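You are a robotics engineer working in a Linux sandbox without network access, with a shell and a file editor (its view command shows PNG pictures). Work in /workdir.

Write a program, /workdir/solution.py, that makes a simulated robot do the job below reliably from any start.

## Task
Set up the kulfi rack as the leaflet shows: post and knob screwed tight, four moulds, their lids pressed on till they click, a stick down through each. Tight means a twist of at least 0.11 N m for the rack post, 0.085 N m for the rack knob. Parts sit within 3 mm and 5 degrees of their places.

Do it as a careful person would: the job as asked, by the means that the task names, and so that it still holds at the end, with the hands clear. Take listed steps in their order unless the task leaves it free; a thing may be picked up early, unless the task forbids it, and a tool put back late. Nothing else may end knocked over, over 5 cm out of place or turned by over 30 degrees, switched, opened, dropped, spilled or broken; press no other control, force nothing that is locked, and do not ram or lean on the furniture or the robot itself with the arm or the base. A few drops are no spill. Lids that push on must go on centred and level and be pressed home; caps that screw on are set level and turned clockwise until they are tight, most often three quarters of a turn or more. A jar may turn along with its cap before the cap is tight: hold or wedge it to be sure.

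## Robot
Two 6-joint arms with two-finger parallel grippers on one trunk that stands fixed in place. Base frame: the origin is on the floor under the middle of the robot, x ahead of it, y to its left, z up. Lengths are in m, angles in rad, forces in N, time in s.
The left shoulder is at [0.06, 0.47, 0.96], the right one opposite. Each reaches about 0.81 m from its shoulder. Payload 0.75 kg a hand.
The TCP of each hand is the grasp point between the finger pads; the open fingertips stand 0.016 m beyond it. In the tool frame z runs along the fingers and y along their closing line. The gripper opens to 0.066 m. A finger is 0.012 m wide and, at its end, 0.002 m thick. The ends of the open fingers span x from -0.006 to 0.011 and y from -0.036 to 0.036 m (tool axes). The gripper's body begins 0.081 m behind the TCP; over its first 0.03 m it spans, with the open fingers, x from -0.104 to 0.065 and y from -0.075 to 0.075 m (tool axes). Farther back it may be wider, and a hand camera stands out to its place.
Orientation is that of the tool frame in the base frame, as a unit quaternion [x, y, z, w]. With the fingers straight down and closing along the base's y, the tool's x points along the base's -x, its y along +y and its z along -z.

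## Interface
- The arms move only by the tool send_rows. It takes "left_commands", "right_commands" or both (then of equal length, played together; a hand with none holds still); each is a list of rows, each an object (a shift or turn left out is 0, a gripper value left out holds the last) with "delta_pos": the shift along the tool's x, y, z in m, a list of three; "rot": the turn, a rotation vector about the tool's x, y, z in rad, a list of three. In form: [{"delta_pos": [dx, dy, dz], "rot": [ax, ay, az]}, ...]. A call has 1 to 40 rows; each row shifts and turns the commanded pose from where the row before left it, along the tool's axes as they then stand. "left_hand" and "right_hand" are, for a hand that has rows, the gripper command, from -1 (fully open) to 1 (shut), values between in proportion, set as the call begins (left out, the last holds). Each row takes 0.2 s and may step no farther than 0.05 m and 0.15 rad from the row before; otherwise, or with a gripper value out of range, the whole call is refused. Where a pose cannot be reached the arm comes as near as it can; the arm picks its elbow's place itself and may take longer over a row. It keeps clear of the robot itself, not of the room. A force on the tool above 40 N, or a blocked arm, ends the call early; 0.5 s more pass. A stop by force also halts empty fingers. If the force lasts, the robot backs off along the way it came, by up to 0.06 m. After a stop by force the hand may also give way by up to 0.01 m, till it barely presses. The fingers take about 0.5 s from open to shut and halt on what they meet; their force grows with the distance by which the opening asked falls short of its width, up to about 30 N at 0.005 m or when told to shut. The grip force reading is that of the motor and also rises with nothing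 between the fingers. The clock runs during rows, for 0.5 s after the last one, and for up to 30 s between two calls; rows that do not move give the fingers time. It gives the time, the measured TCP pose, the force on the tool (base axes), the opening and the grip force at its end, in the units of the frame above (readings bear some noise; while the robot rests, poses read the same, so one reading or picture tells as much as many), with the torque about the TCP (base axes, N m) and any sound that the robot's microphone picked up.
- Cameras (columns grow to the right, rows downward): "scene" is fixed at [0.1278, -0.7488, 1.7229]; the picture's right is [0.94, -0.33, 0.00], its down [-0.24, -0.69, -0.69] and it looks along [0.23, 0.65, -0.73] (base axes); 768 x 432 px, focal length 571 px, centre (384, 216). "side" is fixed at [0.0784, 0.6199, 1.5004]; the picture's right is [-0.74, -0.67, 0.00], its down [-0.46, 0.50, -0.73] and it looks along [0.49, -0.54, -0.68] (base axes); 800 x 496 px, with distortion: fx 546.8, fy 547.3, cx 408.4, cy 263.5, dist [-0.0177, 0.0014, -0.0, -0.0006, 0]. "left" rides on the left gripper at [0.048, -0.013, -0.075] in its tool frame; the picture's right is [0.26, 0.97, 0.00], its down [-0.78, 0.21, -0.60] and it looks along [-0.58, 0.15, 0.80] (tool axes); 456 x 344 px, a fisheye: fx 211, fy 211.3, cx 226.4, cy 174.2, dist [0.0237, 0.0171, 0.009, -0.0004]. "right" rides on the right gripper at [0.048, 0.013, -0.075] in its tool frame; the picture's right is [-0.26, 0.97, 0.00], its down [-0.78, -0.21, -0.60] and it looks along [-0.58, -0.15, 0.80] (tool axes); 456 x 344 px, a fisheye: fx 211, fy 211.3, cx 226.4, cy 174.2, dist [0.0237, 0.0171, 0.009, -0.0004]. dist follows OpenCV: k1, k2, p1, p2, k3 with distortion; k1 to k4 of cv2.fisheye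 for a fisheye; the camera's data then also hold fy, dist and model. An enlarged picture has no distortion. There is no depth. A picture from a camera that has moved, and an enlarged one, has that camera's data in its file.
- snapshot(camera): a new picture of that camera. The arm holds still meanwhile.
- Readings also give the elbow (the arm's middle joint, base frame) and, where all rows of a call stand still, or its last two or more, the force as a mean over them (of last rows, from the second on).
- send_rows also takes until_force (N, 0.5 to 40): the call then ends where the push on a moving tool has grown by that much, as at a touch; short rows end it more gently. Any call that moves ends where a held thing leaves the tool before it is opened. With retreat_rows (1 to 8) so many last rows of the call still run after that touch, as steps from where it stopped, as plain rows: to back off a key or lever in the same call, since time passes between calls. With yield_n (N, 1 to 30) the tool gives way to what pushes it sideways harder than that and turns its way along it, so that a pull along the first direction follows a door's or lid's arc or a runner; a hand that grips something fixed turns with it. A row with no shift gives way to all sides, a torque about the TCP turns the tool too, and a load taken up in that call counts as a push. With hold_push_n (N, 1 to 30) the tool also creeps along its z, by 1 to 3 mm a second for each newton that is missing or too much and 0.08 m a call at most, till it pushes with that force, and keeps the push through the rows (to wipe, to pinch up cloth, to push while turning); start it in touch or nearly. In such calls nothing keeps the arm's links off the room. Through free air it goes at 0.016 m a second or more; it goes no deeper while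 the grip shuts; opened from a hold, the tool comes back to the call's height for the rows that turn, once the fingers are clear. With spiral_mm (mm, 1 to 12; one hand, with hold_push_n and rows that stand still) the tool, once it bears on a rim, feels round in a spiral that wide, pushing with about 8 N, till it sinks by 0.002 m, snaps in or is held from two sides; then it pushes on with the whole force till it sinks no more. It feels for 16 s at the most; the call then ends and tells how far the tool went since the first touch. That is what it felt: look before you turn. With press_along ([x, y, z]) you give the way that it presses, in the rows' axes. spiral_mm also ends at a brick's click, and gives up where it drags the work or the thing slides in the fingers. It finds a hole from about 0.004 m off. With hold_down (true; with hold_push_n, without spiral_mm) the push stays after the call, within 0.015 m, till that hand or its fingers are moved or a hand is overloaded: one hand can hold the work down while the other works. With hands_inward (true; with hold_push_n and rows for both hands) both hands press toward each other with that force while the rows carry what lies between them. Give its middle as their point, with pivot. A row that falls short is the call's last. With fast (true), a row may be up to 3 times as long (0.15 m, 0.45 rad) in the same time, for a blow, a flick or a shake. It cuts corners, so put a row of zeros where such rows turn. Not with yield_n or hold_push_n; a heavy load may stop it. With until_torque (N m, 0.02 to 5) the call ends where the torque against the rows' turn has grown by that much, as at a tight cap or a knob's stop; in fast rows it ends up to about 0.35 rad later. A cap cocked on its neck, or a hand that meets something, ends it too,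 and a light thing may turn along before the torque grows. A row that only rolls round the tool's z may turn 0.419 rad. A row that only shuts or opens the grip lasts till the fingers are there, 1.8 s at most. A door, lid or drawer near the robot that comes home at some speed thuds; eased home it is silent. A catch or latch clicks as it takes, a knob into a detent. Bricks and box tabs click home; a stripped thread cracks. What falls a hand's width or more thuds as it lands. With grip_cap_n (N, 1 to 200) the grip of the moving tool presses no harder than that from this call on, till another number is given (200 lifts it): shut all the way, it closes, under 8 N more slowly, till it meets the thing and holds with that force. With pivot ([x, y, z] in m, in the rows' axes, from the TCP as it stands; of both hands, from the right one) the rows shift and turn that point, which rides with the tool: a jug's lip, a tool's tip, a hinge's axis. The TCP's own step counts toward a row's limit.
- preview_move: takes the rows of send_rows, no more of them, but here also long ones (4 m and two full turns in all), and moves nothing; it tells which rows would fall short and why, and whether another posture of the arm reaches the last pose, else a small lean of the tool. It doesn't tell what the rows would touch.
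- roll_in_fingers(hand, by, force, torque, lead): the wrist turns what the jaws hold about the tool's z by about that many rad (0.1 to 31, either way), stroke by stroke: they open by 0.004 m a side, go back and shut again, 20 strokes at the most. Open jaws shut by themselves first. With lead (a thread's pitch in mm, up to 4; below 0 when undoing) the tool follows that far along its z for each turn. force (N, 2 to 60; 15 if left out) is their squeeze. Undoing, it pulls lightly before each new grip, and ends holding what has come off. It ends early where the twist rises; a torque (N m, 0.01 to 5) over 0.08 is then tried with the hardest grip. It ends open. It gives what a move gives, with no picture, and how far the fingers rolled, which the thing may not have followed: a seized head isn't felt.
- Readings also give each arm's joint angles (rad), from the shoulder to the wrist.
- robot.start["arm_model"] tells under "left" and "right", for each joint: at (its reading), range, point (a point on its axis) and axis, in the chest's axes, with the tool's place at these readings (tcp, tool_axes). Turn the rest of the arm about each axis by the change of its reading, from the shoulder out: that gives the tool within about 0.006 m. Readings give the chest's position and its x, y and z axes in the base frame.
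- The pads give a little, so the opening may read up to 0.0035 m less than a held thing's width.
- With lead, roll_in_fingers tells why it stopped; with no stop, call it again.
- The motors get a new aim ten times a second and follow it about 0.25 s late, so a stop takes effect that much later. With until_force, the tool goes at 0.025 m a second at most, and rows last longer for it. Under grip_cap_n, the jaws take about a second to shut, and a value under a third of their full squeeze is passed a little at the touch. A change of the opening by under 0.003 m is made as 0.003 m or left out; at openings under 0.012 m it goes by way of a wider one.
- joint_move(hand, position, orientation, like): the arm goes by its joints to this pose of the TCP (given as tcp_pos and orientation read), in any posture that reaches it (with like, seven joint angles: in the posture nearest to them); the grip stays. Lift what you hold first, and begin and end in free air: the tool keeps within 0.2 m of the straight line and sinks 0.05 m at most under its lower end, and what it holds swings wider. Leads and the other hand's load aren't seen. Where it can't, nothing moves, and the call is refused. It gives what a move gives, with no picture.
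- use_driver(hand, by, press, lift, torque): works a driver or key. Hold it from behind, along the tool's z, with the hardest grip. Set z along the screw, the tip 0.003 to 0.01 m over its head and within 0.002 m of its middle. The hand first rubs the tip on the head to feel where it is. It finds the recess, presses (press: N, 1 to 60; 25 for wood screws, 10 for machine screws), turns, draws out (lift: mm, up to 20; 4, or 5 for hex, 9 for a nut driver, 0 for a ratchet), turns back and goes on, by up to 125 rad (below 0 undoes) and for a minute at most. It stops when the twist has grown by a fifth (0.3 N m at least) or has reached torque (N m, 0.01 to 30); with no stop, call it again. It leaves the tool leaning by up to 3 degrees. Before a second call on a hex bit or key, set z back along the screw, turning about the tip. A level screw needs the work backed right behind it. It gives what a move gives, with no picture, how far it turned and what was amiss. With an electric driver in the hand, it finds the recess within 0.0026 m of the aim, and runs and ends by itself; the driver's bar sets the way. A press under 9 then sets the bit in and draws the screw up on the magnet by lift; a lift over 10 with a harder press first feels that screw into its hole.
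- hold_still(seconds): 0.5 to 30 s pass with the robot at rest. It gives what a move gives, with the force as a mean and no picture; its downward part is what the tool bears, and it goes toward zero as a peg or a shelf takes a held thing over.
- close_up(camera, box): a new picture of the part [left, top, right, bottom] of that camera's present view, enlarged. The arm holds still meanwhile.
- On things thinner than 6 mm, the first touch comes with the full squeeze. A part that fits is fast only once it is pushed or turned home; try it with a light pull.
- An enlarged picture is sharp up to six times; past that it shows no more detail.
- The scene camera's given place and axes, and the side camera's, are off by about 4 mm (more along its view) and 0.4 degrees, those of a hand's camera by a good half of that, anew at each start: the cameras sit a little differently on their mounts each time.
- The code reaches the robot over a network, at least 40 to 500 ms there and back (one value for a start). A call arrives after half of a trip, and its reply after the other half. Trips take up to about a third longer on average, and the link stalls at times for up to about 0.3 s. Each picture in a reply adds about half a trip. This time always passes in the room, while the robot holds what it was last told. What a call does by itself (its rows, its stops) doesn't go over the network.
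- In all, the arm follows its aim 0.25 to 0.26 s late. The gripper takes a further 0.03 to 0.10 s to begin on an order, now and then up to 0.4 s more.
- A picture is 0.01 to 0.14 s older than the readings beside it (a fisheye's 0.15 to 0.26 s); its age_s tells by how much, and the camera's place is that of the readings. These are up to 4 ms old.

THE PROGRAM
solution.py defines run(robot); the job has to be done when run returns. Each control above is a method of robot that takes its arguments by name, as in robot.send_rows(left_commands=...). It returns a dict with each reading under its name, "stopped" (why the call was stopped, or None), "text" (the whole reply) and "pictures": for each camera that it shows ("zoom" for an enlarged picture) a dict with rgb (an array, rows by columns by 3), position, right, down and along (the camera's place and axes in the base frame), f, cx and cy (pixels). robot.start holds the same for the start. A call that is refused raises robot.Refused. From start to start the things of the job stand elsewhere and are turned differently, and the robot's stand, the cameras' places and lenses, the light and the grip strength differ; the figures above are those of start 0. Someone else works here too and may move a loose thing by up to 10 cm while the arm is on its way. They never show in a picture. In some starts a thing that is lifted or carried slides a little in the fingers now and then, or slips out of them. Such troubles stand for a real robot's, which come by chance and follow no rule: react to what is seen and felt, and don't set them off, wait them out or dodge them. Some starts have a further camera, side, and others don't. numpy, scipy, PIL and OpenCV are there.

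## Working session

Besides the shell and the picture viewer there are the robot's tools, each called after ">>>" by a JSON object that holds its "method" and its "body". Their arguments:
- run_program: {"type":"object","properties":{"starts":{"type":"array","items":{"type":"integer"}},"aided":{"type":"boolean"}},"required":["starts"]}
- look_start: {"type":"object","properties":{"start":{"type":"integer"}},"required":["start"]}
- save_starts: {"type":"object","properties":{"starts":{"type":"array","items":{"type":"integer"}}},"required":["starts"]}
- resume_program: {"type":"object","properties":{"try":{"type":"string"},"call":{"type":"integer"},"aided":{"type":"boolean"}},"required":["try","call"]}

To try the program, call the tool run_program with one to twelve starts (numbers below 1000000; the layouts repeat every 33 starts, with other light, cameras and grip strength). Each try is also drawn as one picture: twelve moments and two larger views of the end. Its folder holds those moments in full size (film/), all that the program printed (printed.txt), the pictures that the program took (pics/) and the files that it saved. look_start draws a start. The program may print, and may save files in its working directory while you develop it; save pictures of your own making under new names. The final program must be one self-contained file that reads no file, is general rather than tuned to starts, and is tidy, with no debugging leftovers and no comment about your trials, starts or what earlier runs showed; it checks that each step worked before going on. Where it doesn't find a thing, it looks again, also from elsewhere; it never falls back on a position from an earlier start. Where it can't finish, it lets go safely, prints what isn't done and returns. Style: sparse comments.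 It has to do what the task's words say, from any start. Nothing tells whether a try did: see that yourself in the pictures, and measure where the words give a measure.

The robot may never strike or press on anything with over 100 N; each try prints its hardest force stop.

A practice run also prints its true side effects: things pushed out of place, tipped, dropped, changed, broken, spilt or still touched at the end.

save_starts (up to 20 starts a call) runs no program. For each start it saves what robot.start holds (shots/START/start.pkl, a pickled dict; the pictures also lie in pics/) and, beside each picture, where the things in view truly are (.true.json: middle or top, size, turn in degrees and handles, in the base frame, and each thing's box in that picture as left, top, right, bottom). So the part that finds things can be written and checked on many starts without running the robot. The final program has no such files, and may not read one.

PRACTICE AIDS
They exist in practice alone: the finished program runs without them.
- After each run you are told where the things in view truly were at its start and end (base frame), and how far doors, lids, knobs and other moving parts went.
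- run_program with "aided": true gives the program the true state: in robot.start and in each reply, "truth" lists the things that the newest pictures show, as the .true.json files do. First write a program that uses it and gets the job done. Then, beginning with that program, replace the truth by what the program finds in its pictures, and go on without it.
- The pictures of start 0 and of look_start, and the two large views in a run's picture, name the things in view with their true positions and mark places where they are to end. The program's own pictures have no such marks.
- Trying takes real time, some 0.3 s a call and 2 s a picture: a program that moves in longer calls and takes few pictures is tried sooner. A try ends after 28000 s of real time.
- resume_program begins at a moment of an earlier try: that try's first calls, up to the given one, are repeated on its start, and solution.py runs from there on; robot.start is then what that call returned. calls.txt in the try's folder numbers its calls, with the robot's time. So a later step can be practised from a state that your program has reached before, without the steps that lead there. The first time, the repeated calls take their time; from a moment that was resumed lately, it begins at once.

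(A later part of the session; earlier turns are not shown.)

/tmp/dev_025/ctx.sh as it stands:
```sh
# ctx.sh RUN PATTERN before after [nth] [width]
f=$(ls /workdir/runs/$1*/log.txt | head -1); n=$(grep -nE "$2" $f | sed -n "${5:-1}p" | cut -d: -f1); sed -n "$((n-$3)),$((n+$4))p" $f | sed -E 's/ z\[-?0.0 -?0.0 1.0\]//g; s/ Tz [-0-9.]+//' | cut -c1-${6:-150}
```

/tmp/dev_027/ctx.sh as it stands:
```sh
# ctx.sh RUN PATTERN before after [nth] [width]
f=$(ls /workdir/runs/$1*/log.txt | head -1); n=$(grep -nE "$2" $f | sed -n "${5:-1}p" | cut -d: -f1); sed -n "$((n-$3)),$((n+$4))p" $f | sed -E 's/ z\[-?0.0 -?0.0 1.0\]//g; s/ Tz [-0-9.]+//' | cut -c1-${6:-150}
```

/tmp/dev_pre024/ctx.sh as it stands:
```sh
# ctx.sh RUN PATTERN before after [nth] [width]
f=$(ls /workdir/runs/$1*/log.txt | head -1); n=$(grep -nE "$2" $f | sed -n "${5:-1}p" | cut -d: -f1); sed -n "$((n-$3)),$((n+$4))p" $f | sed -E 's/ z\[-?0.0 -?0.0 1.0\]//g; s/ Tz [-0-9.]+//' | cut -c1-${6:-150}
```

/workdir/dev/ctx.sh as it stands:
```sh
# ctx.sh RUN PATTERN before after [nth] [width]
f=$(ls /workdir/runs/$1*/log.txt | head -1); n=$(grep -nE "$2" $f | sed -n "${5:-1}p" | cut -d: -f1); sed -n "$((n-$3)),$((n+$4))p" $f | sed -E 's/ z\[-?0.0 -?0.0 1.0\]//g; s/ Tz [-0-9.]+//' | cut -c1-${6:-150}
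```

>>> {"method": "run_program", "body": {"starts": [995,996,1001,1008,1009,1011,1012,1014,1015,1016,1018,1020]}}

```text
start 995: the program ran to its end; ended at 1185 s after 602 calls; force stops 0; side effects: none; picture: runs/027_start995/film.png
truly, at the start (base frame, m): kulfi mould middle [0.386, 0.13, 0.775], turned -90.0 degrees; bamboo stick middle [0.479, -0.2, 0.809], turned -90.0 degrees; kulfi mould middle [0.386, 0.205, 0.775], turned -90.0 degrees; bamboo stick middle [0.479, -0.235, 0.809], turned -90.0 degrees; kulfi mould middle [0.386, 0.28, 0.775], turned -90.0 degrees; bamboo stick middle [0.479, -0.27, 0.809], turned -90.0 degrees; kulfi mould middle [0.386, 0.355, 0.775], turned -90.0 degrees; bamboo stick middle [0.479, -0.305, 0.809], turned -90.0 degrees; rack post middle [0.254, 0.18, 0.796], turned -90.0 degrees; rack knob middle [0.285, 0.099, 0.757], turned -107.0 degrees; mould lid middle [0.546, -0.276, 0.753], turned -77.0 degrees; mould lid middle [0.242, -0.346, 0.753], turned -35.0 degrees; mould lid middle [0.406, -0.215, 0.753], turned -81.0 degrees; mould lid middle [0.556, -0.071, 0.751], turned -75.0 degrees; kulfi rack middle [0.419, -0.02, 0.794], turned -90.0 degrees; green parts board middle [0.369, -0.02, 0.756], turned -90.0 degrees
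truly, at the end (base frame, m): kulfi mould middle [0.332, -0.034, 0.804], turned 178.0 degrees; bamboo stick middle [0.333, -0.033, 0.827], turned 133.0 degrees; kulfi mould middle [0.405, -0.055, 0.804], turned 118.0 degrees; bamboo stick middle [0.405, -0.055, 0.827], turned -71.0 degrees; kulfi mould middle [0.381, -0.129, 0.804], turned 5.0 degrees; bamboo stick middle [0.381, -0.128, 0.828], turned -64.0 degrees; kulfi mould middle [0.31, -0.106, 0.804], turned 28.0 degrees; bamboo stick middle [0.31, -0.105, 0.827], turned -64.0 degrees; rack post middle [0.356, -0.081, 0.893], turned 118.0 degrees; rack knob middle [0.356, -0.081, 0.953], turned -2.0 degrees; mould lid middle [0.381, -0.129, 0.853], turned -98.0 degrees; mould lid middle [0.31, -0.106, 0.853], turned 173.0 degrees; mould lid middle [0.332, -0.034, 0.853], turned -173.0 degrees; mould lid middle [0.405, -0.055, 0.853], turned 26.0 degrees; kulfi rack middle [0.356, -0.081, 0.794], turned 73.0 degrees; stock pot lid middle [0.704, -0.55, 0.944], turned -78.0 degrees
The kulfi rack is set up.

start 996: the program ran to its end; ended at 1344 s after 595 calls; force stops 1, the hardest at 40 N; side effects: none; picture: runs/027_start996/film.png
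truly, at the start (base frame, m): kulfi mould middle [0.436, 0.13, 0.775], turned -90.0 degrees; bamboo stick middle [0.529, -0.2, 0.809], turned -90.0 degrees; kulfi mould middle [0.436, 0.205, 0.775], turned -90.0 degrees; bamboo stick middle [0.529, -0.235, 0.809], turned -90.0 degrees; kulfi mould middle [0.436, 0.28, 0.775], turned -90.0 degrees; bamboo stick middle [0.529, -0.27, 0.809], turned -90.0 degrees; kulfi mould middle [0.436, 0.355, 0.775], turned -90.0 degrees; bamboo stick middle [0.529, -0.305, 0.809], turned -90.0 degrees; rack post middle [0.304, 0.18, 0.796], turned -90.0 degrees; rack knob middle [0.287, 0.316, 0.757], turned -46.0 degrees; mould lid middle [0.269, -0.155, 0.753], turned 158.0 degrees; mould lid middle [0.586, -0.232, 0.753], turned 150.0 degrees; mould lid middle [0.322, 0.058, 0.753], turned -80.0 degrees; mould lid middle [0.404, -0.347, 0.753], turned -107.0 degrees; kulfi rack middle [0.469, -0.02, 0.794], turned -90.0 degrees; green parts board middle [0.419, -0.02, 0.756], turned -90.0 degrees
truly, at the end (base frame, m): kulfi mould middle [0.303, -0.086, 0.804], turned -104.0 degrees; bamboo stick middle [0.37, -0.047, 0.827], turned -105.0 degrees; kulfi mould middle [0.37, -0.048, 0.804], turned 179.0 degrees; bamboo stick middle [0.303, -0.086, 0.827], turned -170.0 degrees; kulfi mould middle [0.407, -0.114, 0.804], turned 75.0 degrees; bamboo stick middle [0.406, -0.114, 0.828], turned -62.0 degrees; kulfi mould middle [0.342, -0.153, 0.804], turned 0.0 degrees; bamboo stick middle [0.342, -0.153, 0.827], turned -28.0 degrees; rack post middle [0.356, -0.101, 0.893], turned -14.0 degrees; rack knob middle [0.356, -0.101, 0.953], turned 138.0 degrees; mould lid middle [0.37, -0.048, 0.853], turned 40.0 degrees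; mould lid middle [0.342, -0.153, 0.853], turned -129.0 degrees; mould lid middle [0.303, -0.086, 0.853], turned -137.0 degrees; mould lid middle [0.407, -0.114, 0.853], turned 50.0 degrees; kulfi rack middle [0.356, -0.101, 0.794], turned 31.0 degrees
The kulfi rack is set up.

start 1001: the program ran to its end; ended at 1166 s after 568 calls; force stops 0; side effects: none; picture: runs/027_start1001/film.png
truly, at the start (base frame, m): kulfi mould middle [0.386, 0.13, 0.775], turned -90.0 degrees; bamboo stick middle [0.479, -0.2, 0.809], turned -90.0 degrees; kulfi mould middle [0.386, 0.205, 0.775], turned -90.0 degrees; bamboo stick middle [0.479, -0.235, 0.809], turned -90.0 degrees; kulfi mould middle [0.386, 0.28, 0.775], turned -90.0 degrees; bamboo stick middle [0.479, -0.27, 0.809], turned -90.0 degrees; kulfi mould middle [0.386, 0.355, 0.775], turned -90.0 degrees; bamboo stick middle [0.479, -0.305, 0.809], turned -90.0 degrees; rack post middle [0.254, 0.18, 0.796], turned -90.0 degrees; rack knob middle [0.229, 0.327, 0.757], turned -132.0 degrees; mould lid middle [0.367, -0.349, 0.753], turned 2.0 degrees; mould lid middle [0.29, -0.362, 0.753], turned -126.0 degrees; mould lid middle [0.224, -0.126, 0.753], turned -1.0 degrees; mould lid middle [0.237, 0.018, 0.753], turned 44.0 degrees; kulfi rack middle [0.419, -0.02, 0.794], turned -90.0 degrees; green parts board middle [0.369, -0.02, 0.756], turned -90.0 degrees
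truly, at the end (base frame, m): kulfi mould middle [0.319, -0.069, 0.804], turned -101.0 degrees; bamboo stick middle [0.425, -0.088, 0.827], turned -82.0 degrees; kulfi mould middle [0.382, -0.027, 0.804], turned 126.0 degrees; bamboo stick middle [0.383, -0.028, 0.828], turned 126.0 degrees; kulfi mould middle [0.424, -0.089, 0.804], turned 76.0 degrees; bamboo stick middle [0.319, -0.068, 0.827], turned -158.0 degrees; kulfi mould middle [0.36, -0.13, 0.804], turned -13.0 degrees; bamboo stick middle [0.361, -0.13, 0.827], turned -46.0 degrees; rack post middle [0.371, -0.079, 0.893], turned -27.0 degrees; rack knob middle [0.371, -0.079, 0.953], turned 36.0 degrees; mould lid middle [0.382, -0.027, 0.853], turned 173.0 degrees; mould lid middle [0.36, -0.13, 0.853], turned -8.0 degrees; mould lid middle [0.319, -0.069, 0.853], turned 168.0 degrees; mould lid middle [0.424, -0.089, 0.853], turned 75.0 degrees; kulfi rack middle [0.371, -0.079, 0.794], turned -57.0 degrees; stock pot lid middle [0.704, -0.55, 0.944], turned -78.0 degrees
The kulfi rack is set up.

start 1008: the program ran to its end; ended at 1554 s after 764 calls; force stops 0; side effects: none; picture: runs/027_start1008/film.png
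truly, at the start (base frame, m): kulfi mould middle [0.486, 0.13, 0.775], turned -90.0 degrees; bamboo stick middle [0.579, -0.2, 0.809], turned -90.0 degrees; kulfi mould middle [0.486, 0.205, 0.775], turned -90.0 degrees; bamboo stick middle [0.579, -0.235, 0.809], turned -90.0 degrees; kulfi mould middle [0.486, 0.28, 0.775], turned -90.0 degrees; bamboo stick middle [0.579, -0.27, 0.809], turned -90.0 degrees; kulfi mould middle [0.486, 0.355, 0.775], turned -90.0 degrees; bamboo stick middle [0.579, -0.305, 0.809], turned -90.0 degrees; rack post middle [0.354, 0.18, 0.796], turned -90.0 degrees; rack knob middle [0.316, 0.304, 0.757], turned -152.0 degrees; mould lid middle [0.376, -0.123, 0.753], turned -21.0 degrees; mould lid middle [0.315, -0.263, 0.753], turned -88.0 degrees; mould lid middle [0.465, -0.294, 0.753], turned 124.0 degrees; mould lid middle [0.347, -0.006, 0.753], turned -94.0 degrees; kulfi rack middle [0.519, -0.02, 0.794], turned -90.0 degrees; green parts board middle [0.469, -0.02, 0.756], turned -90.0 degrees
truly, at the end (base frame, m): kulfi mould middle [0.329, -0.104, 0.804], turned -75.0 degrees; bamboo stick middle [0.435, -0.128, 0.827], turned 26.0 degrees; kulfi mould middle [0.396, -0.063, 0.804], turned -165.0 degrees; bamboo stick middle [0.368, -0.168, 0.827], turned -80.0 degrees; kulfi mould middle [0.368, -0.169, 0.804], turned -23.0 degrees; bamboo stick middle [0.33, -0.105, 0.828], turned -155.0 degrees; kulfi mould middle [0.434, -0.129, 0.804], turned 75.0 degrees; bamboo stick middle [0.396, -0.062, 0.827], turned -167.0 degrees; rack post middle [0.381, -0.116, 0.893], turned -30.0 degrees; rack knob middle [0.381, -0.116, 0.953], turned 28.0 degrees; mould lid middle [0.368, -0.169, 0.853], turned -37.0 degrees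; mould lid middle [0.434, -0.129, 0.853], turned -77.0 degrees; mould lid middle [0.396, -0.063, 0.853], turned 5.0 degrees; mould lid middle [0.329, -0.104, 0.853], turned 51.0 degrees; kulfi rack middle [0.381, -0.116, 0.794], turned 30.0 degrees
The kulfi rack is set up.

start 1009: the program ran to its end; ended at 1077 s after 607 calls; force stops 0; side effects: none; picture: runs/027_start1009/film.png
truly, at the start (base frame, m): kulfi mould middle [0.436, 0.03, 0.775], turned -90.0 degrees; bamboo stick middle [0.529, -0.3, 0.809], turned -90.0 degrees; kulfi mould middle [0.436, 0.105, 0.775], turned -90.0 degrees; bamboo stick middle [0.529, -0.335, 0.809], turned -90.0 degrees; kulfi mould middle [0.436, 0.18, 0.775], turned -90.0 degrees; bamboo stick middle [0.529, -0.37, 0.809], turned -90.0 degrees; kulfi mould middle [0.436, 0.255, 0.775], turned -90.0 degrees; bamboo stick middle [0.529, -0.405, 0.809], turned -90.0 degrees; rack post middle [0.304, 0.08, 0.796], turned -90.0 degrees; rack knob middle [0.308, 0.144, 0.757], turned -105.0 degrees; mould lid middle [0.321, -0.089, 0.753], turned 78.0 degrees; mould lid middle [0.592, -0.34, 0.753], turned 95.0 degrees; mould lid middle [0.297, -0.226, 0.753], turned -146.0 degrees; mould lid middle [0.472, -0.431, 0.753], turned 38.0 degrees; kulfi rack middle [0.469, -0.12, 0.794], turned -90.0 degrees; green parts board middle [0.419, -0.12, 0.756], turned -90.0 degrees
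truly, at the end (base frame, m): kulfi mould middle [0.321, -0.042, 0.804], turned -166.0 degrees; bamboo stick middle [0.32, -0.043, 0.827], turned -33.0 degrees; kulfi mould middle [0.394, -0.064, 0.804], turned 117.0 degrees; bamboo stick middle [0.395, -0.063, 0.827], turned 104.0 degrees; kulfi mould middle [0.297, -0.113, 0.804], turned 75.0 degrees; bamboo stick middle [0.37, -0.137, 0.827], turned -2.0 degrees; kulfi mould middle [0.37, -0.136, 0.804], turned 73.0 degrees; bamboo stick middle [0.296, -0.114, 0.827], turned -50.0 degrees; rack post middle [0.345, -0.089, 0.893], turned 86.0 degrees; rack knob middle [0.345, -0.089, 0.953], turned 133.0 degrees; mould lid middle [0.321, -0.042, 0.853], turned 50.0 degrees; mould lid middle [0.297, -0.113, 0.853], turned 5.0 degrees; mould lid middle [0.394, -0.064, 0.853], turned -154.0 degrees; mould lid middle [0.37, -0.136, 0.853], turned 78.0 degrees; kulfi rack middle [0.345, -0.089, 0.794], turned 72.0 degrees; green parts board middle [0.419, -0.12, 0.756], turned -90.0 degrees
The kulfi rack is set up.

start 1011: the program ran to its end; ended at 1162 s after 654 calls; force stops 0; side effects: none; picture: runs/027_start1011/film.png
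truly, at the start (base frame, m): kulfi mould middle [0.486, 0.08, 0.775], turned -90.0 degrees; bamboo stick middle [0.579, -0.25, 0.809], turned -90.0 degrees; kulfi mould middle [0.486, 0.155, 0.775], turned -90.0 degrees; bamboo stick middle [0.579, -0.285, 0.809], turned -90.0 degrees; kulfi mould middle [0.486, 0.23, 0.775], turned -90.0 degrees; bamboo stick middle [0.579, -0.32, 0.809], turned -90.0 degrees; kulfi mould middle [0.486, 0.305, 0.775], turned -90.0 degrees; bamboo stick middle [0.579, -0.355, 0.809], turned -90.0 degrees; rack post middle [0.354, 0.13, 0.796], turned -90.0 degrees; rack knob middle [0.388, 0.213, 0.757], turned -117.0 degrees; mould lid middle [0.518, -0.19, 0.753], turned 172.0 degrees; mould lid middle [0.387, -0.072, 0.753], turned -36.0 degrees; mould lid middle [0.561, -0.415, 0.753], turned 44.0 degrees; mould lid middle [0.655, -0.321, 0.751], turned -92.0 degrees; kulfi rack middle [0.519, -0.07, 0.794], turned -90.0 degrees; green parts board middle [0.469, -0.07, 0.756], turned -90.0 degrees
truly, at the end (base frame, m): kulfi mould middle [0.328, -0.091, 0.804], turned -74.0 degrees; bamboo stick middle [0.368, -0.154, 0.827], turned -37.0 degrees; kulfi mould middle [0.393, -0.054, 0.804], turned -163.0 degrees; bamboo stick middle [0.435, -0.118, 0.828], turned -44.0 degrees; kulfi mould middle [0.368, -0.155, 0.804], turned -14.0 degrees; bamboo stick middle [0.327, -0.091, 0.827], turned -164.0 degrees; kulfi mould middle [0.434, -0.118, 0.804], turned 76.0 degrees; bamboo stick middle [0.392, -0.053, 0.827], turned -75.0 degrees; rack post middle [0.38, -0.104, 0.893], turned 76.0 degrees; rack knob middle [0.38, -0.104, 0.953], turned -56.0 degrees; mould lid middle [0.434, -0.118, 0.853], turned -132.0 degrees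; mould lid middle [0.393, -0.054, 0.853], turned -144.0 degrees; mould lid middle [0.328, -0.091, 0.853], turned 31.0 degrees; mould lid middle [0.368, -0.155, 0.853], turned -50.0 degrees; kulfi rack middle [0.38, -0.104, 0.794], turned 31.0 degrees
The kulfi rack is set up.

start 1012: the program ran to its end; ended at 1283 s after 623 calls; force stops 0; side effects: none; picture: runs/027_start1012/film.png
truly, at the start (base frame, m): kulfi mould middle [0.486, 0.13, 0.775], turned -90.0 degrees; bamboo stick middle [0.579, -0.2, 0.809], turned -90.0 degrees; kulfi mould middle [0.486, 0.205, 0.775], turned -90.0 degrees; bamboo stick middle [0.579, -0.235, 0.809], turned -90.0 degrees; kulfi mould middle [0.486, 0.28, 0.775], turned -90.0 degrees; bamboo stick middle [0.579, -0.27, 0.809], turned -90.0 degrees; kulfi mould middle [0.486, 0.355, 0.775], turned -90.0 degrees; bamboo stick middle [0.579, -0.305, 0.809], turned -90.0 degrees; rack post middle [0.354, 0.18, 0.796], turned -90.0 degrees; rack knob middle [0.346, 0.022, 0.757], turned -142.0 degrees; mould lid middle [0.389, -0.138, 0.753], turned 93.0 degrees; mould lid middle [0.497, -0.209, 0.753], turned -47.0 degrees; mould lid middle [0.555, -0.356, 0.753], turned -169.0 degrees; mould lid middle [0.414, -0.4, 0.753], turned -67.0 degrees; kulfi rack middle [0.519, -0.02, 0.794], turned -90.0 degrees; green parts board middle [0.469, -0.02, 0.756], turned -90.0 degrees
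truly, at the end (base frame, m): kulfi mould middle [0.326, -0.094, 0.804], turned -75.0 degrees; bamboo stick middle [0.364, -0.161, 0.828], turned -82.0 degrees; kulfi mould middle [0.391, -0.059, 0.804], turned -163.0 degrees; bamboo stick middle [0.326, -0.094, 0.827], turned -149.0 degrees; kulfi mould middle [0.364, -0.161, 0.804], turned -19.0 degrees; bamboo stick middle [0.431, -0.122, 0.827], turned -49.0 degrees; kulfi mould middle [0.43, -0.122, 0.804], turned 105.0 degrees; bamboo stick middle [0.392, -0.059, 0.827], turned -153.0 degrees; rack post middle [0.377, -0.11, 0.893], turned -120.0 degrees; rack knob middle [0.377, -0.11, 0.953], turned -94.0 degrees; mould lid middle [0.391, -0.059, 0.853], turned -10.0 degrees; mould lid middle [0.364, -0.161, 0.853], turned -26.0 degrees; mould lid middle [0.326, -0.094, 0.853], turned 143.0 degrees; mould lid middle [0.43, -0.122, 0.853], turned -23.0 degrees; kulfi rack middle [0.377, -0.11, 0.794], turned -60.0 degrees
The kulfi rack is set up.

start 1014: the program ran to its end; ended at 1053 s after 604 calls; force stops 1, the hardest at 40 N; side effects: none; picture: runs/027_start1014/film.png
truly, at the start (base frame, m): kulfi mould middle [0.436, 0.03, 0.775], turned -90.0 degrees; bamboo stick middle [0.529, -0.3, 0.809], turned -90.0 degrees; kulfi mould middle [0.436, 0.105, 0.775], turned -90.0 degrees; bamboo stick middle [0.529, -0.335, 0.809], turned -90.0 degrees; kulfi mould middle [0.436, 0.18, 0.775], turned -90.0 degrees; bamboo stick middle [0.529, -0.37, 0.809], turned -90.0 degrees; kulfi mould middle [0.436, 0.255, 0.775], turned -90.0 degrees; bamboo stick middle [0.529, -0.405, 0.809], turned -90.0 degrees; rack post middle [0.304, 0.08, 0.796], turned -90.0 degrees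; rack knob middle [0.328, -0.03, 0.757], turned -18.0 degrees; mould lid middle [0.344, -0.24, 0.753], turned 177.0 degrees; mould lid middle [0.34, -0.491, 0.753], turned -101.0 degrees; mould lid middle [0.452, -0.277, 0.753], turned -43.0 degrees; mould lid middle [0.492, -0.467, 0.753], turned 76.0 degrees; kulfi rack middle [0.469, -0.12, 0.794], turned -90.0 degrees; green parts board middle [0.419, -0.12, 0.756], turned -90.0 degrees
truly, at the end (base frame, m): kulfi mould middle [0.385, -0.067, 0.804], turned 117.0 degrees; bamboo stick middle [0.36, -0.137, 0.828], turned 55.0 degrees; kulfi mould middle [0.314, -0.041, 0.804], turned 176.0 degrees; bamboo stick middle [0.384, -0.067, 0.828], turned 96.0 degrees; kulfi mould middle [0.361, -0.138, 0.804], turned 27.0 degrees; bamboo stick middle [0.314, -0.041, 0.828], turned -50.0 degrees; kulfi mould middle [0.289, -0.113, 0.804], turned -64.0 degrees; bamboo stick middle [0.289, -0.113, 0.827], turned -64.0 degrees; rack post middle [0.338, -0.09, 0.893], turned -65.0 degrees; rack knob middle [0.338, -0.09, 0.953], turned -41.0 degrees; mould lid middle [0.361, -0.138, 0.853], turned -172.0 degrees; mould lid middle [0.289, -0.113, 0.853], turned -2.0 degrees; mould lid middle [0.385, -0.067, 0.853], turned 127.0 degrees; mould lid middle [0.314, -0.041, 0.853], turned -13.0 degrees; kulfi rack middle [0.338, -0.09, 0.794], turned -19.0 degrees; green parts board middle [0.419, -0.12, 0.756], turned -90.0 degrees
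The kulfi rack is set up.

start 1015: the program ran to its end; ended at 1094 s after 701 calls; force stops 0; side effects: none; picture: runs/027_start1015/film.png
truly, at the start (base frame, m): kulfi mould middle [0.486, 0.13, 0.775], turned -90.0 degrees; bamboo stick middle [0.579, -0.2, 0.809], turned -90.0 degrees; kulfi mould middle [0.486, 0.205, 0.775], turned -90.0 degrees; bamboo stick middle [0.579, -0.235, 0.809], turned -90.0 degrees; kulfi mould middle [0.486, 0.28, 0.775], turned -90.0 degrees; bamboo stick middle [0.579, -0.27, 0.809], turned -90.0 degrees; kulfi mould middle [0.486, 0.355, 0.775], turned -90.0 degrees; bamboo stick middle [0.579, -0.305, 0.809], turned -90.0 degrees; rack post middle [0.354, 0.18, 0.796], turned -90.0 degrees; rack knob middle [0.396, 0.034, 0.757], turned -6.0 degrees; mould lid middle [0.329, -0.021, 0.753], turned 175.0 degrees; mould lid middle [0.418, -0.174, 0.753], turned 8.0 degrees; mould lid middle [0.372, -0.387, 0.753], turned -114.0 degrees; mould lid middle [0.318, -0.236, 0.753], turned 0.0 degrees; kulfi rack middle [0.519, -0.02, 0.794], turned -90.0 degrees; green parts board middle [0.469, -0.02, 0.756], turned -90.0 degrees
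truly, at the end (base frame, m): kulfi mould middle [0.392, -0.046, 0.804], turned -166.0 degrees; bamboo stick middle [0.366, -0.15, 0.827], turned -39.0 degrees; kulfi mould middle [0.327, -0.085, 0.804], turned -74.0 degrees; bamboo stick middle [0.43, -0.11, 0.827], turned -37.0 degrees; kulfi mould middle [0.365, -0.15, 0.804], turned -18.0 degrees; bamboo stick middle [0.327, -0.084, 0.827], turned -155.0 degrees; kulfi mould middle [0.431, -0.11, 0.804], turned 75.0 degrees; bamboo stick middle [0.391, -0.046, 0.827], turned -177.0 degrees; rack post middle [0.378, -0.097, 0.893], turned 61.0 degrees; rack knob middle [0.378, -0.097, 0.953], turned 134.0 degrees; mould lid middle [0.431, -0.11, 0.853], turned -96.0 degrees; mould lid middle [0.327, -0.085, 0.853], turned -32.0 degrees; mould lid middle [0.392, -0.046, 0.853], turned -74.0 degrees; mould lid middle [0.365, -0.15, 0.853], turned -50.0 degrees; kulfi rack middle [0.378, -0.097, 0.794], turned 31.0 degrees
The kulfi rack is set up.

start 1016: the program ran to its end; ended at 1088 s after 619 calls; force stops 0; side effects: none; picture: runs/027_start1016/film.png
truly, at the start (base frame, m): kulfi mould middle [0.486, 0.13, 0.775], turned -90.0 degrees; bamboo stick middle [0.579, -0.2, 0.809], turned -90.0 degrees; kulfi mould middle [0.486, 0.205, 0.775], turned -90.0 degrees; bamboo stick middle [0.579, -0.235, 0.809], turned -90.0 degrees; kulfi mould middle [0.486, 0.28, 0.775], turned -90.0 degrees; bamboo stick middle [0.579, -0.27, 0.809], turned -90.0 degrees; kulfi mould middle [0.486, 0.355, 0.775], turned -90.0 degrees; bamboo stick middle [0.579, -0.305, 0.809], turned -90.0 degrees; rack post middle [0.354, 0.18, 0.796], turned -90.0 degrees; rack knob middle [0.575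, 0.111, 0.757], turned -93.0 degrees; mould lid middle [0.575, -0.402, 0.753], turned -85.0 degrees; mould lid middle [0.361, -0.076, 0.753], turned 177.0 degrees; mould lid middle [0.354, -0.339, 0.753], turned 15.0 degrees; mould lid middle [0.377, -0.248, 0.753], turned -20.0 degrees; kulfi rack middle [0.519, -0.02, 0.794], turned -90.0 degrees; green parts board middle [0.469, -0.02, 0.756], turned -90.0 degrees
truly, at the end (base frame, m): kulfi mould middle [0.35, -0.053, 0.804], turned -163.0 degrees; bamboo stick middle [0.398, -0.149, 0.827], turned 14.0 degrees; kulfi mould middle [0.398, -0.149, 0.804], turned 21.0 degrees; bamboo stick middle [0.35, -0.052, 0.828], turned -153.0 degrees; kulfi mould middle [0.421, -0.075, 0.804], turned 116.0 degrees; bamboo stick middle [0.326, -0.125, 0.828], turned -126.0 degrees; kulfi mould middle [0.327, -0.125, 0.804], turned 28.0 degrees; bamboo stick middle [0.421, -0.076, 0.827], turned -32.0 degrees; rack post middle [0.374, -0.101, 0.893], turned 104.0 degrees; rack knob middle [0.374, -0.101, 0.953], turned 8.0 degrees; mould lid middle [0.421, -0.075, 0.853], turned -17.0 degrees; mould lid middle [0.35, -0.053, 0.853], turned 122.0 degrees; mould lid middle [0.398, -0.149, 0.853], turned -159.0 degrees; mould lid middle [0.327, -0.125, 0.853], turned -75.0 degrees; kulfi rack middle [0.374, -0.101, 0.794], turned 73.0 degrees
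The kulfi rack is set up.

start 1018: the program ran to its end; ended at 1091 s after 647 calls; force stops 0; side effects: none; picture: runs/027_start1018/film.png
truly, at the start (base frame, m): kulfi mould middle [0.386, 0.13, 0.775], turned -90.0 degrees; bamboo stick middle [0.479, -0.2, 0.809], turned -90.0 degrees; kulfi mould middle [0.386, 0.205, 0.775], turned -90.0 degrees; bamboo stick middle [0.479, -0.235, 0.809], turned -90.0 degrees; kulfi mould middle [0.386, 0.28, 0.775], turned -90.0 degrees; bamboo stick middle [0.479, -0.27, 0.809], turned -90.0 degrees; kulfi mould middle [0.386, 0.355, 0.775], turned -90.0 degrees; bamboo stick middle [0.479, -0.305, 0.809], turned -90.0 degrees; rack post middle [0.254, 0.18, 0.796], turned -90.0 degrees; rack knob middle [0.293, 0.112, 0.757], turned -105.0 degrees; mould lid middle [0.273, -0.056, 0.753], turned -164.0 degrees; mould lid middle [0.207, -0.358, 0.753], turned 158.0 degrees; mould lid middle [0.393, -0.361, 0.753], turned -81.0 degrees; mould lid middle [0.444, -0.148, 0.753], turned 119.0 degrees; kulfi rack middle [0.419, -0.02, 0.794], turned -90.0 degrees; green parts board middle [0.369, -0.02, 0.756], turned -90.0 degrees
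truly, at the end (base frame, m): kulfi mould middle [0.325, -0.033, 0.804], turned -179.0 degrees; bamboo stick middle [0.325, -0.033, 0.827], turned 169.0 degrees; kulfi mould middle [0.377, -0.126, 0.804], turned 89.0 degrees; bamboo stick middle [0.395, -0.053, 0.827], turned -47.0 degrees; kulfi mould middle [0.396, -0.053, 0.804], turned 91.0 degrees; bamboo stick middle [0.377, -0.128, 0.827], turned -91.0 degrees; kulfi mould middle [0.303, -0.105, 0.804], turned 0.0 degrees; bamboo stick middle [0.302, -0.105, 0.827], turned -89.0 degrees; rack post middle [0.35, -0.08, 0.893], turned -16.0 degrees; rack knob middle [0.35, -0.08, 0.953], turned -177.0 degrees; mould lid middle [0.396, -0.053, 0.853], turned -79.0 degrees; mould lid middle [0.303, -0.105, 0.853], turned -7.0 degrees; mould lid middle [0.325, -0.033, 0.853], turned 163.0 degrees; mould lid middle [0.377, -0.126, 0.853], turned -176.0 degrees; kulfi rack middle [0.35, -0.08, 0.794], turned -16.0 degrees; stock pot lid middle [0.704, -0.55, 0.944], turned -78.0 degrees
The kulfi rack is set up.

start 1020: the program ran to its end; ended at 995 s after 605 calls; force stops 0; side effects: none; picture: runs/027_start1020/film.png
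truly, at the start (base frame, m): kulfi mould middle [0.386, 0.13, 0.775], turned -90.0 degrees; bamboo stick middle [0.479, -0.2, 0.809], turned -90.0 degrees; kulfi mould middle [0.386, 0.205, 0.775], turned -90.0 degrees; bamboo stick middle [0.479, -0.235, 0.809], turned -90.0 degrees; kulfi mould middle [0.386, 0.28, 0.775], turned -90.0 degrees; bamboo stick middle [0.479, -0.27, 0.809], turned -90.0 degrees; kulfi mould middle [0.386, 0.355, 0.775], turned -90.0 degrees; bamboo stick middle [0.479, -0.305, 0.809], turned -90.0 degrees; rack post middle [0.254, 0.18, 0.796], turned -90.0 degrees; rack knob middle [0.488, 0.375, 0.757], turned 109.0 degrees; mould lid middle [0.307, -0.166, 0.753], turned 21.0 degrees; mould lid middle [0.365, -0.277, 0.753], turned 175.0 degrees; mould lid middle [0.406, -0.374, 0.753], turned 127.0 degrees; mould lid middle [0.565, -0.142, 0.748], turned 177.0 degrees; kulfi rack middle [0.419, -0.02, 0.794], turned -90.0 degrees; green parts board middle [0.369, -0.02, 0.756], turned -90.0 degrees
truly, at the end (base frame, m): kulfi mould middle [0.32, -0.049, 0.804], turned -180.0 degrees; bamboo stick middle [0.391, -0.066, 0.827], turned 103.0 degrees; kulfi mould middle [0.375, -0.139, 0.804], turned 120.0 degrees; bamboo stick middle [0.32, -0.048, 0.827], turned -169.0 degrees; kulfi mould middle [0.392, -0.067, 0.804], turned 104.0 degrees; bamboo stick middle [0.376, -0.139, 0.827], turned -30.0 degrees; kulfi mould middle [0.301, -0.121, 0.804], turned 2.0 degrees; bamboo stick middle [0.302, -0.12, 0.827], turned -67.0 degrees; rack post middle [0.346, -0.094, 0.893], turned -17.0 degrees; rack knob middle [0.346, -0.094, 0.953], turned -86.0 degrees; mould lid middle [0.375, -0.139, 0.853], turned 70.0 degrees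; mould lid middle [0.392, -0.067, 0.853], turned -110.0 degrees; mould lid middle [0.32, -0.049, 0.853], turned 157.0 degrees; mould lid middle [0.301, -0.121, 0.853], turned 178.0 degrees; kulfi rack middle [0.346, -0.094, 0.794], turned -14.0 degrees; stock pot lid middle [0.704, -0.55, 0.944], turned -78.0 degrees
The kulfi rack is set up.
```

```bash
cd /workdir; for d in runs/027_*; do echo "== $d  twist: $(grep -E '^  twist' $d/log.txt | awk '{printf "%s ",$2}') snap: $(grep -E '^snap' $d/log.txt | awk '{printf "%s ",$2}') $(tail -1 $d/log.txt)"; awk '/^## (the|mould|lid|stick|bring|find)/{s=$2" "$3} /TROUBLE|MOVED|## clear|## turn|thud/{print "   ["s"] "substr($0,1,110)}' $d/log.txt; done
```

```text
== runs/027_start1001  twist: 0.3 0.47  snap: 27 32 32 22  ## end t 1166 cpu 62
== runs/027_start1008  twist: 0.29 0.67  snap: 27 27 27 27  ## end t 1553 cpu 79
   [bringing the] ## clear lid <[343.1 -3.1 742.0] z[-0.0 -0.0 1.0]> right <[364.2 -345.5 742.0] z[0.0 0.0 1.0]> 0.686
   [bringing the] ## clear lid <[371.5 -120.0 742.0] z[-0.0 0.0 1.0]> right <[464.0 -405.8 742.0] z[0.0 0.0 1.0]> 0.605
   [lid 1] TROUBLE the lid did not go in
   [stick 1] TROUBLE the stick did not go in
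   [stick 1] TROUBLE the stick did not go in
   [stick 2] TROUBLE the stick did not go in
   [stick 3] TROUBLE the stick did not go in
   [stick 3] TROUBLE the stick did not go in
== runs/027_start1009  twist: 0.43 0.49  snap: 27 22 22 27  ## end t 1077 cpu 73
   [bringing the] ## clear lid <[329.6 -81.5 742.0] z[-0.0 -0.0 1.0]> right <[406.7 -242.8 742.0] z[0.0 0.0 1.0]> 0.367
   [stick 1] TROUBLE the stick did not go in
== runs/027_start1011  twist: 0.19 0.33 0.43  snap: 27 32 22 32  ## end t 1162 cpu 75
   [bringing the] ## clear lid <[521.0 -187.1 742.0] z[0.0 -0.0 1.0]> right <[431.4 -257.6 742.0] z[0.0 0.0 1.0]> 0.262
   [bringing the] ## clear lid <[389.6 -70.1 742.1] z[-0.0 -0.0 1.0]> right <[331.4 -257.5 742.0] z[0.0 0.0 1.0]> 0.393
   [the post] MOVED knob <[390.9 215.7 742.0] z[0.0 0.0 1.0]>
   [lid 4] ## clear stick <[581.3 -317.8 742.0] z[0.0 0.0 1.0]> right <[356.8 132.5 742.0] z[0.0 0.0 1.0]> 0.89
   [lid 4] TROUBLE the lid is not where it was
   [lid 4] TROUBLE the lid did not go in
== runs/027_start1012  twist: 0.16 0.33 0.34  snap: 27 27 22 32  ## end t 1282 cpu 82
   [bringing the] ## clear lid <[383.1 -137.1 742.0] z[-0.0 -0.0 1.0]> right <[383.1 -264.5 742.0] z[0.0 0.0 1.0]> 0.255
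   [bringing the] ## clear knob <[340.3 25.8 742.0] z[-0.0 -0.0 1.0]> left <[323.4 95.5 742.0] z[0.0 0.0 1.0]> 0.314
   [bringing the] MOVED knob <[340.3 25.8 742.0] z[-0.0 -0.0 1.0]>
   [bringing the] TROUBLE a knob has moved
   [bringing the] ## clear knob <[360.4 -52.8 742.0] z[0.0 0.0 1.0]> left <[323.4 95.5 742.0] z[0.0 0.0 1.0]> 0.544
   [bringing the] TROUBLE the fingers missed the knob
   [bringing the] ## clear knob <[358.4 -52.4 742.0] z[-0.0 -0.0 1.0]> left <[323.4 95.5 742.0] z[0.0 0.0 1.0]> 0.542
== runs/027_start1014  twist: 0.32 0.35  snap: 27 22 27 27  ## end t 1053 cpu 67
   [bringing the] ## clear knob <[331.9 -36.8 742.0] z[0.0 0.0 1.0]> left <[322.2 164.3 742.0] z[0.0 0.0 1.0]> 0.426
   [lid 4] TROUBLE the right arm was stopped
   [stick 1] TROUBLE the stick did not go in
== runs/027_start1015  twist: 0.36 0.47  snap: 27 27 27 22  ## end t 1094 cpu 80
   [bringing the] ## clear lid <[329.5 -24.9 742.0] z[-0.0 0.0 1.0]> right <[410.6 -291.1 742.0] z[0.0 0.0 1.0]> 0.557
   [bringing the] TROUBLE the lid is not where it was
   [bringing the] ## clear lid <[420.5 -179.5 742.0] z[-0.0 0.0 1.0]> right <[430.4 -251.0 742.0] z[0.0 0.0 1.0]> 0.185
   [bringing the] ## clear knob <[397.0 31.1 742.0] z[-0.0 -0.0 1.0]> left <[328.7 88.5 742.0] z[0.0 0.0 1.0]> 0.399
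   [bringing the] ## clear lid <[336.6 -92.8 741.9] z[0.0 0.0 1.0]> right <[470.9 -350.8 742.0] z[0.0 0.0 1.0]> 0.616
   [lid 1] TROUBLE the lid did not go in
   [stick 2] TROUBLE the stick did not go in
== runs/027_start1016  twist: 0.34 0.53  snap: 27 27 27 27  ## end t 1088 cpu 66
   [bringing the] ## clear lid <[358.2 -80.0 742.0] z[-0.0 -0.0 1.0]> right <[448.0 -331.4 742.0] z[0.0 0.0 1.0]> 0.553
   [lid 3] TROUBLE the lid is not where it was
   [stick 2] TROUBLE the right arm was stopped
== runs/027_start1018  twist: 0.23 0.4  snap: 27 27 22 27  ## end t 1091 cpu 74
   [bringing the] ## clear lid <[268.4 -62.2 742.0] z[-0.0 0.0 1.0]> right <[264.5 -214.9 742.0] z[0.0 0.0 1.0]> 0.306
   [bringing the] ## clear lid <[440.1 -152.5 742.0] z[0.0 0.0 1.0]> right <[384.6 -234.6 742.0] z[0.0 0.0 1.0]> 0.198
   [the knob] MOVED knob <[287.7 106.9 742.0] z[0.0 0.0 1.0]>
   [the knob] TROUBLE a knob has moved
   [the knob] TROUBLE the knob is not where it was
   [mould 2] TROUBLE the mould has left the fingers
== runs/027_start1020  twist: 0.32 0.59  snap: 27 27 27 32  ## end t 995 cpu 78
   [bringing the] ## clear lid <[302.0 -167.4 742.0] z[0.0 -0.0 1.0]> right <[264.2 -230.6 742.0] z[0.0 0.0 1.0]> 0.154
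== runs/027_start995  twist: 0.34 0.52  snap: 27 27 27 27  ## end t 1184 cpu 67
   [lid 1] TROUBLE the lid did not go in
== runs/027_start996  twist: 0.14 0.27 0.37  snap: 27 27 32 27  ## end t 1344 cpu 70
   [bringing the] ## clear lid <[266.3 -148.8 741.9] z[-0.0 -0.0 1.0]> right <[279.0 -225.0 742.0] z[0.0 0.0 1.0]> 0.154
   [lid 3] TROUBLE the right arm was stopped
   [lid 4] ## clear stick <[529.0 -230.8 742.0] z[-0.0 -0.0 1.0]> right <[305.4 184.9 742.0] z[-0.0 -0.0 1.0]> 1.17
   [stick 1] TROUBLE the fingers missed the stick
```

View /workdir/runs/027_start1008/film.png

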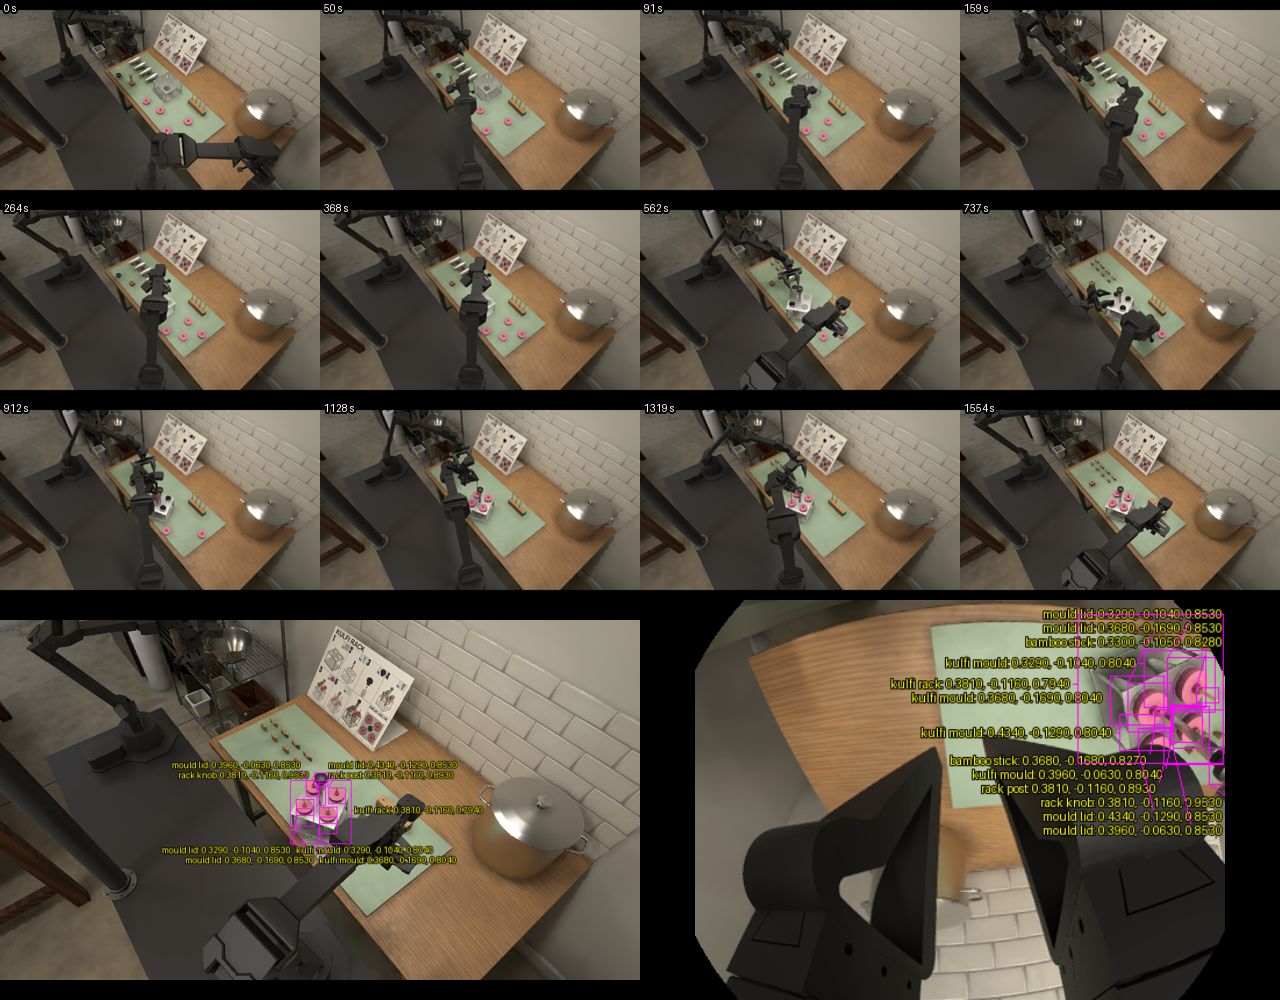

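```bash
cd /workdir; cat runs/027_*/log.txt | grep -oE 'heard: [a-z, ]+' | sort | uniq -c; sh dev/ctx.sh 027_start1008 '^  twist' 14 8 2; echo; sh dev/ctx.sh 027_start1018 '^  twist' 10 6 1
```

```text
     48 heard: snap
 . 431 r send 19 open 0.048 [374.7 -108.9 960.4] lag [-1 -2 -12] F [-5 -6 -1] op 47.7 0
 . 436 r send 18 open 0.000 [375 -107.9 959.6] lag [0 -1 -10] F [-1 0 6] op 32.3 33
  turned 33.4 0.06 32.3
 . 437 r send 1 [374.7 -108 959.6] lag [-1 -1 -12] F [-7 -9 0] op 32.3 32
 . 442 r send 18 open 0.048 [374.3 -109.3 959.2] lag [-1 -3 -12] F [-6 -6 -2] op 48.3 0
 . 445 r send 9 open 0.000 [374.8 -108 959.3] lag [-1 -1 -10] F [2 3 7] op 32.3 33
  turned 34.6 0.03 32.3
 . 447 r send 4 [374.4 -107.8 959.1] lag [-1 -1 -10] F [0 0 5] op 32.3 33
  turned 35.8 0.07 32.3
 . 449 r send 4 [374.2 -107 958.8] lag [-1 -1 -10] F [-2 -3 3] op 32.3 32
  turned 37 0.03 32.3
 . 451 r send 4 [375 -106.6 958.7] lag [0 0 -10] F [-2 -3 2] op 32.3 34
  turned 38.2 0.3 32.3
 . 452 r send 4 [375.1 -106.6 958.6] lag [0 0 -10] F [6 7 10] op 32.3 33
  twist 0.67
 . 453 r send 1 [375.1 -106.6 958.6] lag [0 0 -10] F [6 6 11] op 32.3 33
 . 455 r send 5 open 0.056 [374.4 -107.5 957.5] lag [-1 -1 -13] F [2 2 1] op 56.3 0
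 . 458 r send 8 [373.6 -108.6 957.4] lag [-2 -2 -13] F [-5 -5 -2] op 56.3 0
 . 461 r send 9 [373.2 -108.7 995.3] lag [1 -1 -31] F [1 2 -6] op 56.3 0
pic 54 r  [-0.2 -0.5 -0.1] [0.1 0.1 -0.1] 308 0.75
  refine 1 rack <[375.4 -107.6 741.1] z[0.002 0.003 1.0]> (0.7 0.71 0.14 0.12 0.15 0.14 0.7 0.7 0.7)
pic 55 r  [0.6 0.9 0] [-0.1 0.1 0] 924 0.73 (rack <[375.5 -106.9 741.3] z[0.002 0.003 1.0]> 320 0.7)
## mould 1 t 461 cpu 24

  turned 22.7 0.08 20.7
 . 224 r send 4 [349.3 -91.9 935.4] lag [0 -1 -15] F [4 6 3] op 20.7 33
  turned 23.9 0.03 20.7
 . 225 r send 1 [349.2 -91.8 935.4] lag [0 -1 -16] F [3 2 1] op 20.7 33
 . 229 r send 18 open 0.034 [349.3 -91.7 935.6] lag [1 -1 -16] F [-1 -1 -2] op 33.9 0
 . 232 r send 9 open 0.000 [349.3 -91.7 935.8] lag [1 -1 -14] F [4 6 4] op 20.7 33
  turned 25.1 0.08 20.7
 . 233 r send 4 [349.2 -91.6 935.7] lag [1 -1 -14] F [-2 -2 0] op 20.7 33
  turned 26.3 0.24 20.7
 . 235 r send 4 [349.2 -91.7 935.7] lag [1 -1 -14] F [-3 -6 0] op 20.7 33
  twist 0.23
 . 236 r send 1 [349.2 -91.6 935.7] lag [1 -1 -14] F [-3 -4 -1] op 20.7 32
 . 237 r send 5 open 0.042 [349.1 -91.6 935.8] lag [1 0 -16] F [2 0 -1] op 41.7 0
 . 238 r send 2 [349 -91.5 935.9] lag [0 0 -16] F [0 1 -1] op 41.7 0
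 . 240 r send 9 [348.9 -91.2 978.1] lag [2 0 -28] F [0 0 -8] op 41.7 0
pic 46 r  [-1.1 1.2 0.2] [0 0 0] 272 0.84
  refine 1 rack <[348.0 -91.3 741.4] z[-0.0 0.004 1.0]> (0.73 0.14 0.13 0.12 0.12 0.73 0.73 0.73 0.73)
```

```bash
cd /workdir; for r in 1014 996 1016; do echo "== $r"; sh dev/ctx.sh 027_start$r 'arm was stopped' 7 8 1 260; done
```

```text
== 1014
 . 778 r send 5 [297.8 -117.9 876] lag [0 1 -3] F [-2 -3 10] op 13.5 33
 . 779 r send 5 [297.8 -117.7 875.9] lag [2 4 7] F [0 3 21] op 13.5 34
 . 781 r send 5 [297.6 -118.1 874.9] lag [3 6 11] F [1 2 26] op 13.5 33 heard: snap
snap 27 [1.19 0.24 0.34]
 . 782 r send 5 [297.6 -118.2 874.8] lag [3 7 14] F [-1 -4 24] op 13.5 33
 . 784 r send 5 [297.4 -118 874.7] lag [-2 -1 -8] F [-1 -2 6] op 13.5 33
 . 785 r send 4 open 0.029 [297.5 -118.3 875] lag [-2 -2 -8] F [1 -1 0] op 23 0 stopped in row 1 (right hand): the force on the tool passed its limit at 40 N (the readings are from after the stop); the commanded pose is now the measured one
TROUBLE the right arm was stopped
 . 786 r sync True [298.2 -119.1 876] lag [-4 -5 -15] F [-3 -4 -5] op 22.4 0
 . 788 r send 10 [299 -118.7 924.7] lag [-3 -4 -20] F [1 0 -7] op 22.4 0
## stick 1 t 788 cpu 55
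plan Stick right 0.0228 ((0.6 r) (0.2 r) (0 r) (0 r))
 . 794 r send 26 open 0.025 [529.5 -306 925.3] lag [-3 -1 -5] F [-3 -2 2] op 25.4 0
  go miss [2 4 -3 0 -3 7] q [0.6 0.77 1.16 -0.72 1.35 1.86]
pic 157 r  [-0.2 -1 0.1] [0.1 -0.1 0.1] 377 0.84 (stick <[533.8 -305.6 742.0] z[-0.003 -0.006 1.0]> 48 0.77)
 . 797 r send 10 [532.6 -303 895.3] lag [-1 -1 -3] F [1 2 4] op 25.4 0
== 996
 . 900 r send 5 [368.8 -39.2 875.5] lag [-1 0 8] F [-3 -3 17] op 13.9 33
 . 902 r send 5 [368.8 -39.1 875.4] lag [0 2 16] F [-2 -2 21] op 13.9 33
 . 904 r send 5 [368.7 -39.1 874.3] lag [1 3 22] F [-4 -1 26] op 13.9 33 heard: snap
snap 32 [1.12 0.4 -2.28]
 . 906 r send 5 [368.8 -39.2 874.2] lag [2 4 27] F [-5 -4 29] op 13.9 33
 . 908 r send 5 [368.8 -39.1 874.3] lag [-4 -2 -9] F [-4 -5 5] op 13.9 33
 . 910 r send 4 open 0.029 [369 -38.4 874.6] lag [-4 -1 -8] F [0 -2 -1] op 28.7 0 stopped in row 1 (right hand): the force on the tool passed its limit at 40 N (the readings are from after the stop); the commanded pose is now the measured one
TROUBLE the right arm was stopped
 . 911 r sync True [369.8 -37.2 876.9] lag [-3 -3 -18] F [-5 -11 -3] op 28.7 0
 . 914 r send 10 [371.6 -36.6 923.3] lag [-1 -2 -29] F [1 3 -6] op 28.7 0
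## lid 4 t 914 cpu 49
uncover inf 1.04
## clear stick <[529.0 -230.8 742.0]> right <[305.4 184.9 742.0]> 1.17
 . 925 r send 40 open 0.025 [531.1 -238.1 923.8] lag [-2 -2 -7] F [-11 -2 2] op 24.9 0
  go miss [-2 2 -3 -1 11 -6] q [0.13 0.78 1.33 1.17 1.21 -2.01]
pic 130 r  [0.7 2.7 -0.7] [0.2 0 0] 512 0.68 (stick <[529.1 -230.8 741.7] z[-0.002 -0.005 1.0]> 44 0.73)
== 1016
at grasp [-0.32 0.55 0.79 3.72 -6.7 -2.08]
 . 917 r send 4 open 0.000 [574.6 -272 873.3] lag [-2 3 -7] F [-7 -2 2] op 3.6 26
 . 920 r send 11 [574.9 -273 929.8] lag [-2 1 -33] F [-3 0 -7] op 3.6 27
pic 196 r  [-0.1 0.2 0.5] [0 -0.1 0] 508 0.81 (stick <[579.4 -269.4 798.3] z[-0.022 -0.009 1.0]> 83 0.83)
 . 926 l send 21 [303.5 419.8 1042] lag [4 0 -4] F [9 -2 4] op 65.5 0
  go miss [-3 0 -2 4 8 9] q [-0.21 -0.3 1.92 0.01 1.34 -0.04]
 . 929 r send 29 [340.7 -75.6 1170] lag [4 -31 116] F [-1 -4 0] op 3.6 26 right hand out of reach, approached as far as the arm can: row 16 (row 16: the arm is stretched; short by 0.01 m and 0.035 rad)
TROUBLE the right arm was stopped
 . 930 r sync True [340.7 -75.3 1170] lag [2 6 -15] F [1 4 0] op 3.6 26
plan Stick right 0 ((-0 r) (-0 r) (0 r))
 . 936 r send 22 [306.7 -135.2 1037] lag [-1 -1 1] F [1 2 6] op 3.6 26
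  go miss [1 1 -4 -10 3 -3] q [1.12 0.18 1.57 -0.44 1.1 1.04]
pic 197 r  [-0.8 1.6 -0.5] [0 -0.1 0] 742 0.75 (stick <[307.3 -131.9 904.4] z[0.006 -0.008 1.0]> 68 0.84)
watch left 2.11 False
 . 941 l send 23 open 0.066 [368.4 -6.5 925] lag [1 4 -8] F [-8 7 3] op 65.5 0
  go miss [1 -2 -1 -7 -3 10] q [-0.69 0.85 1.27 -1.33 1.09 1.98]
```

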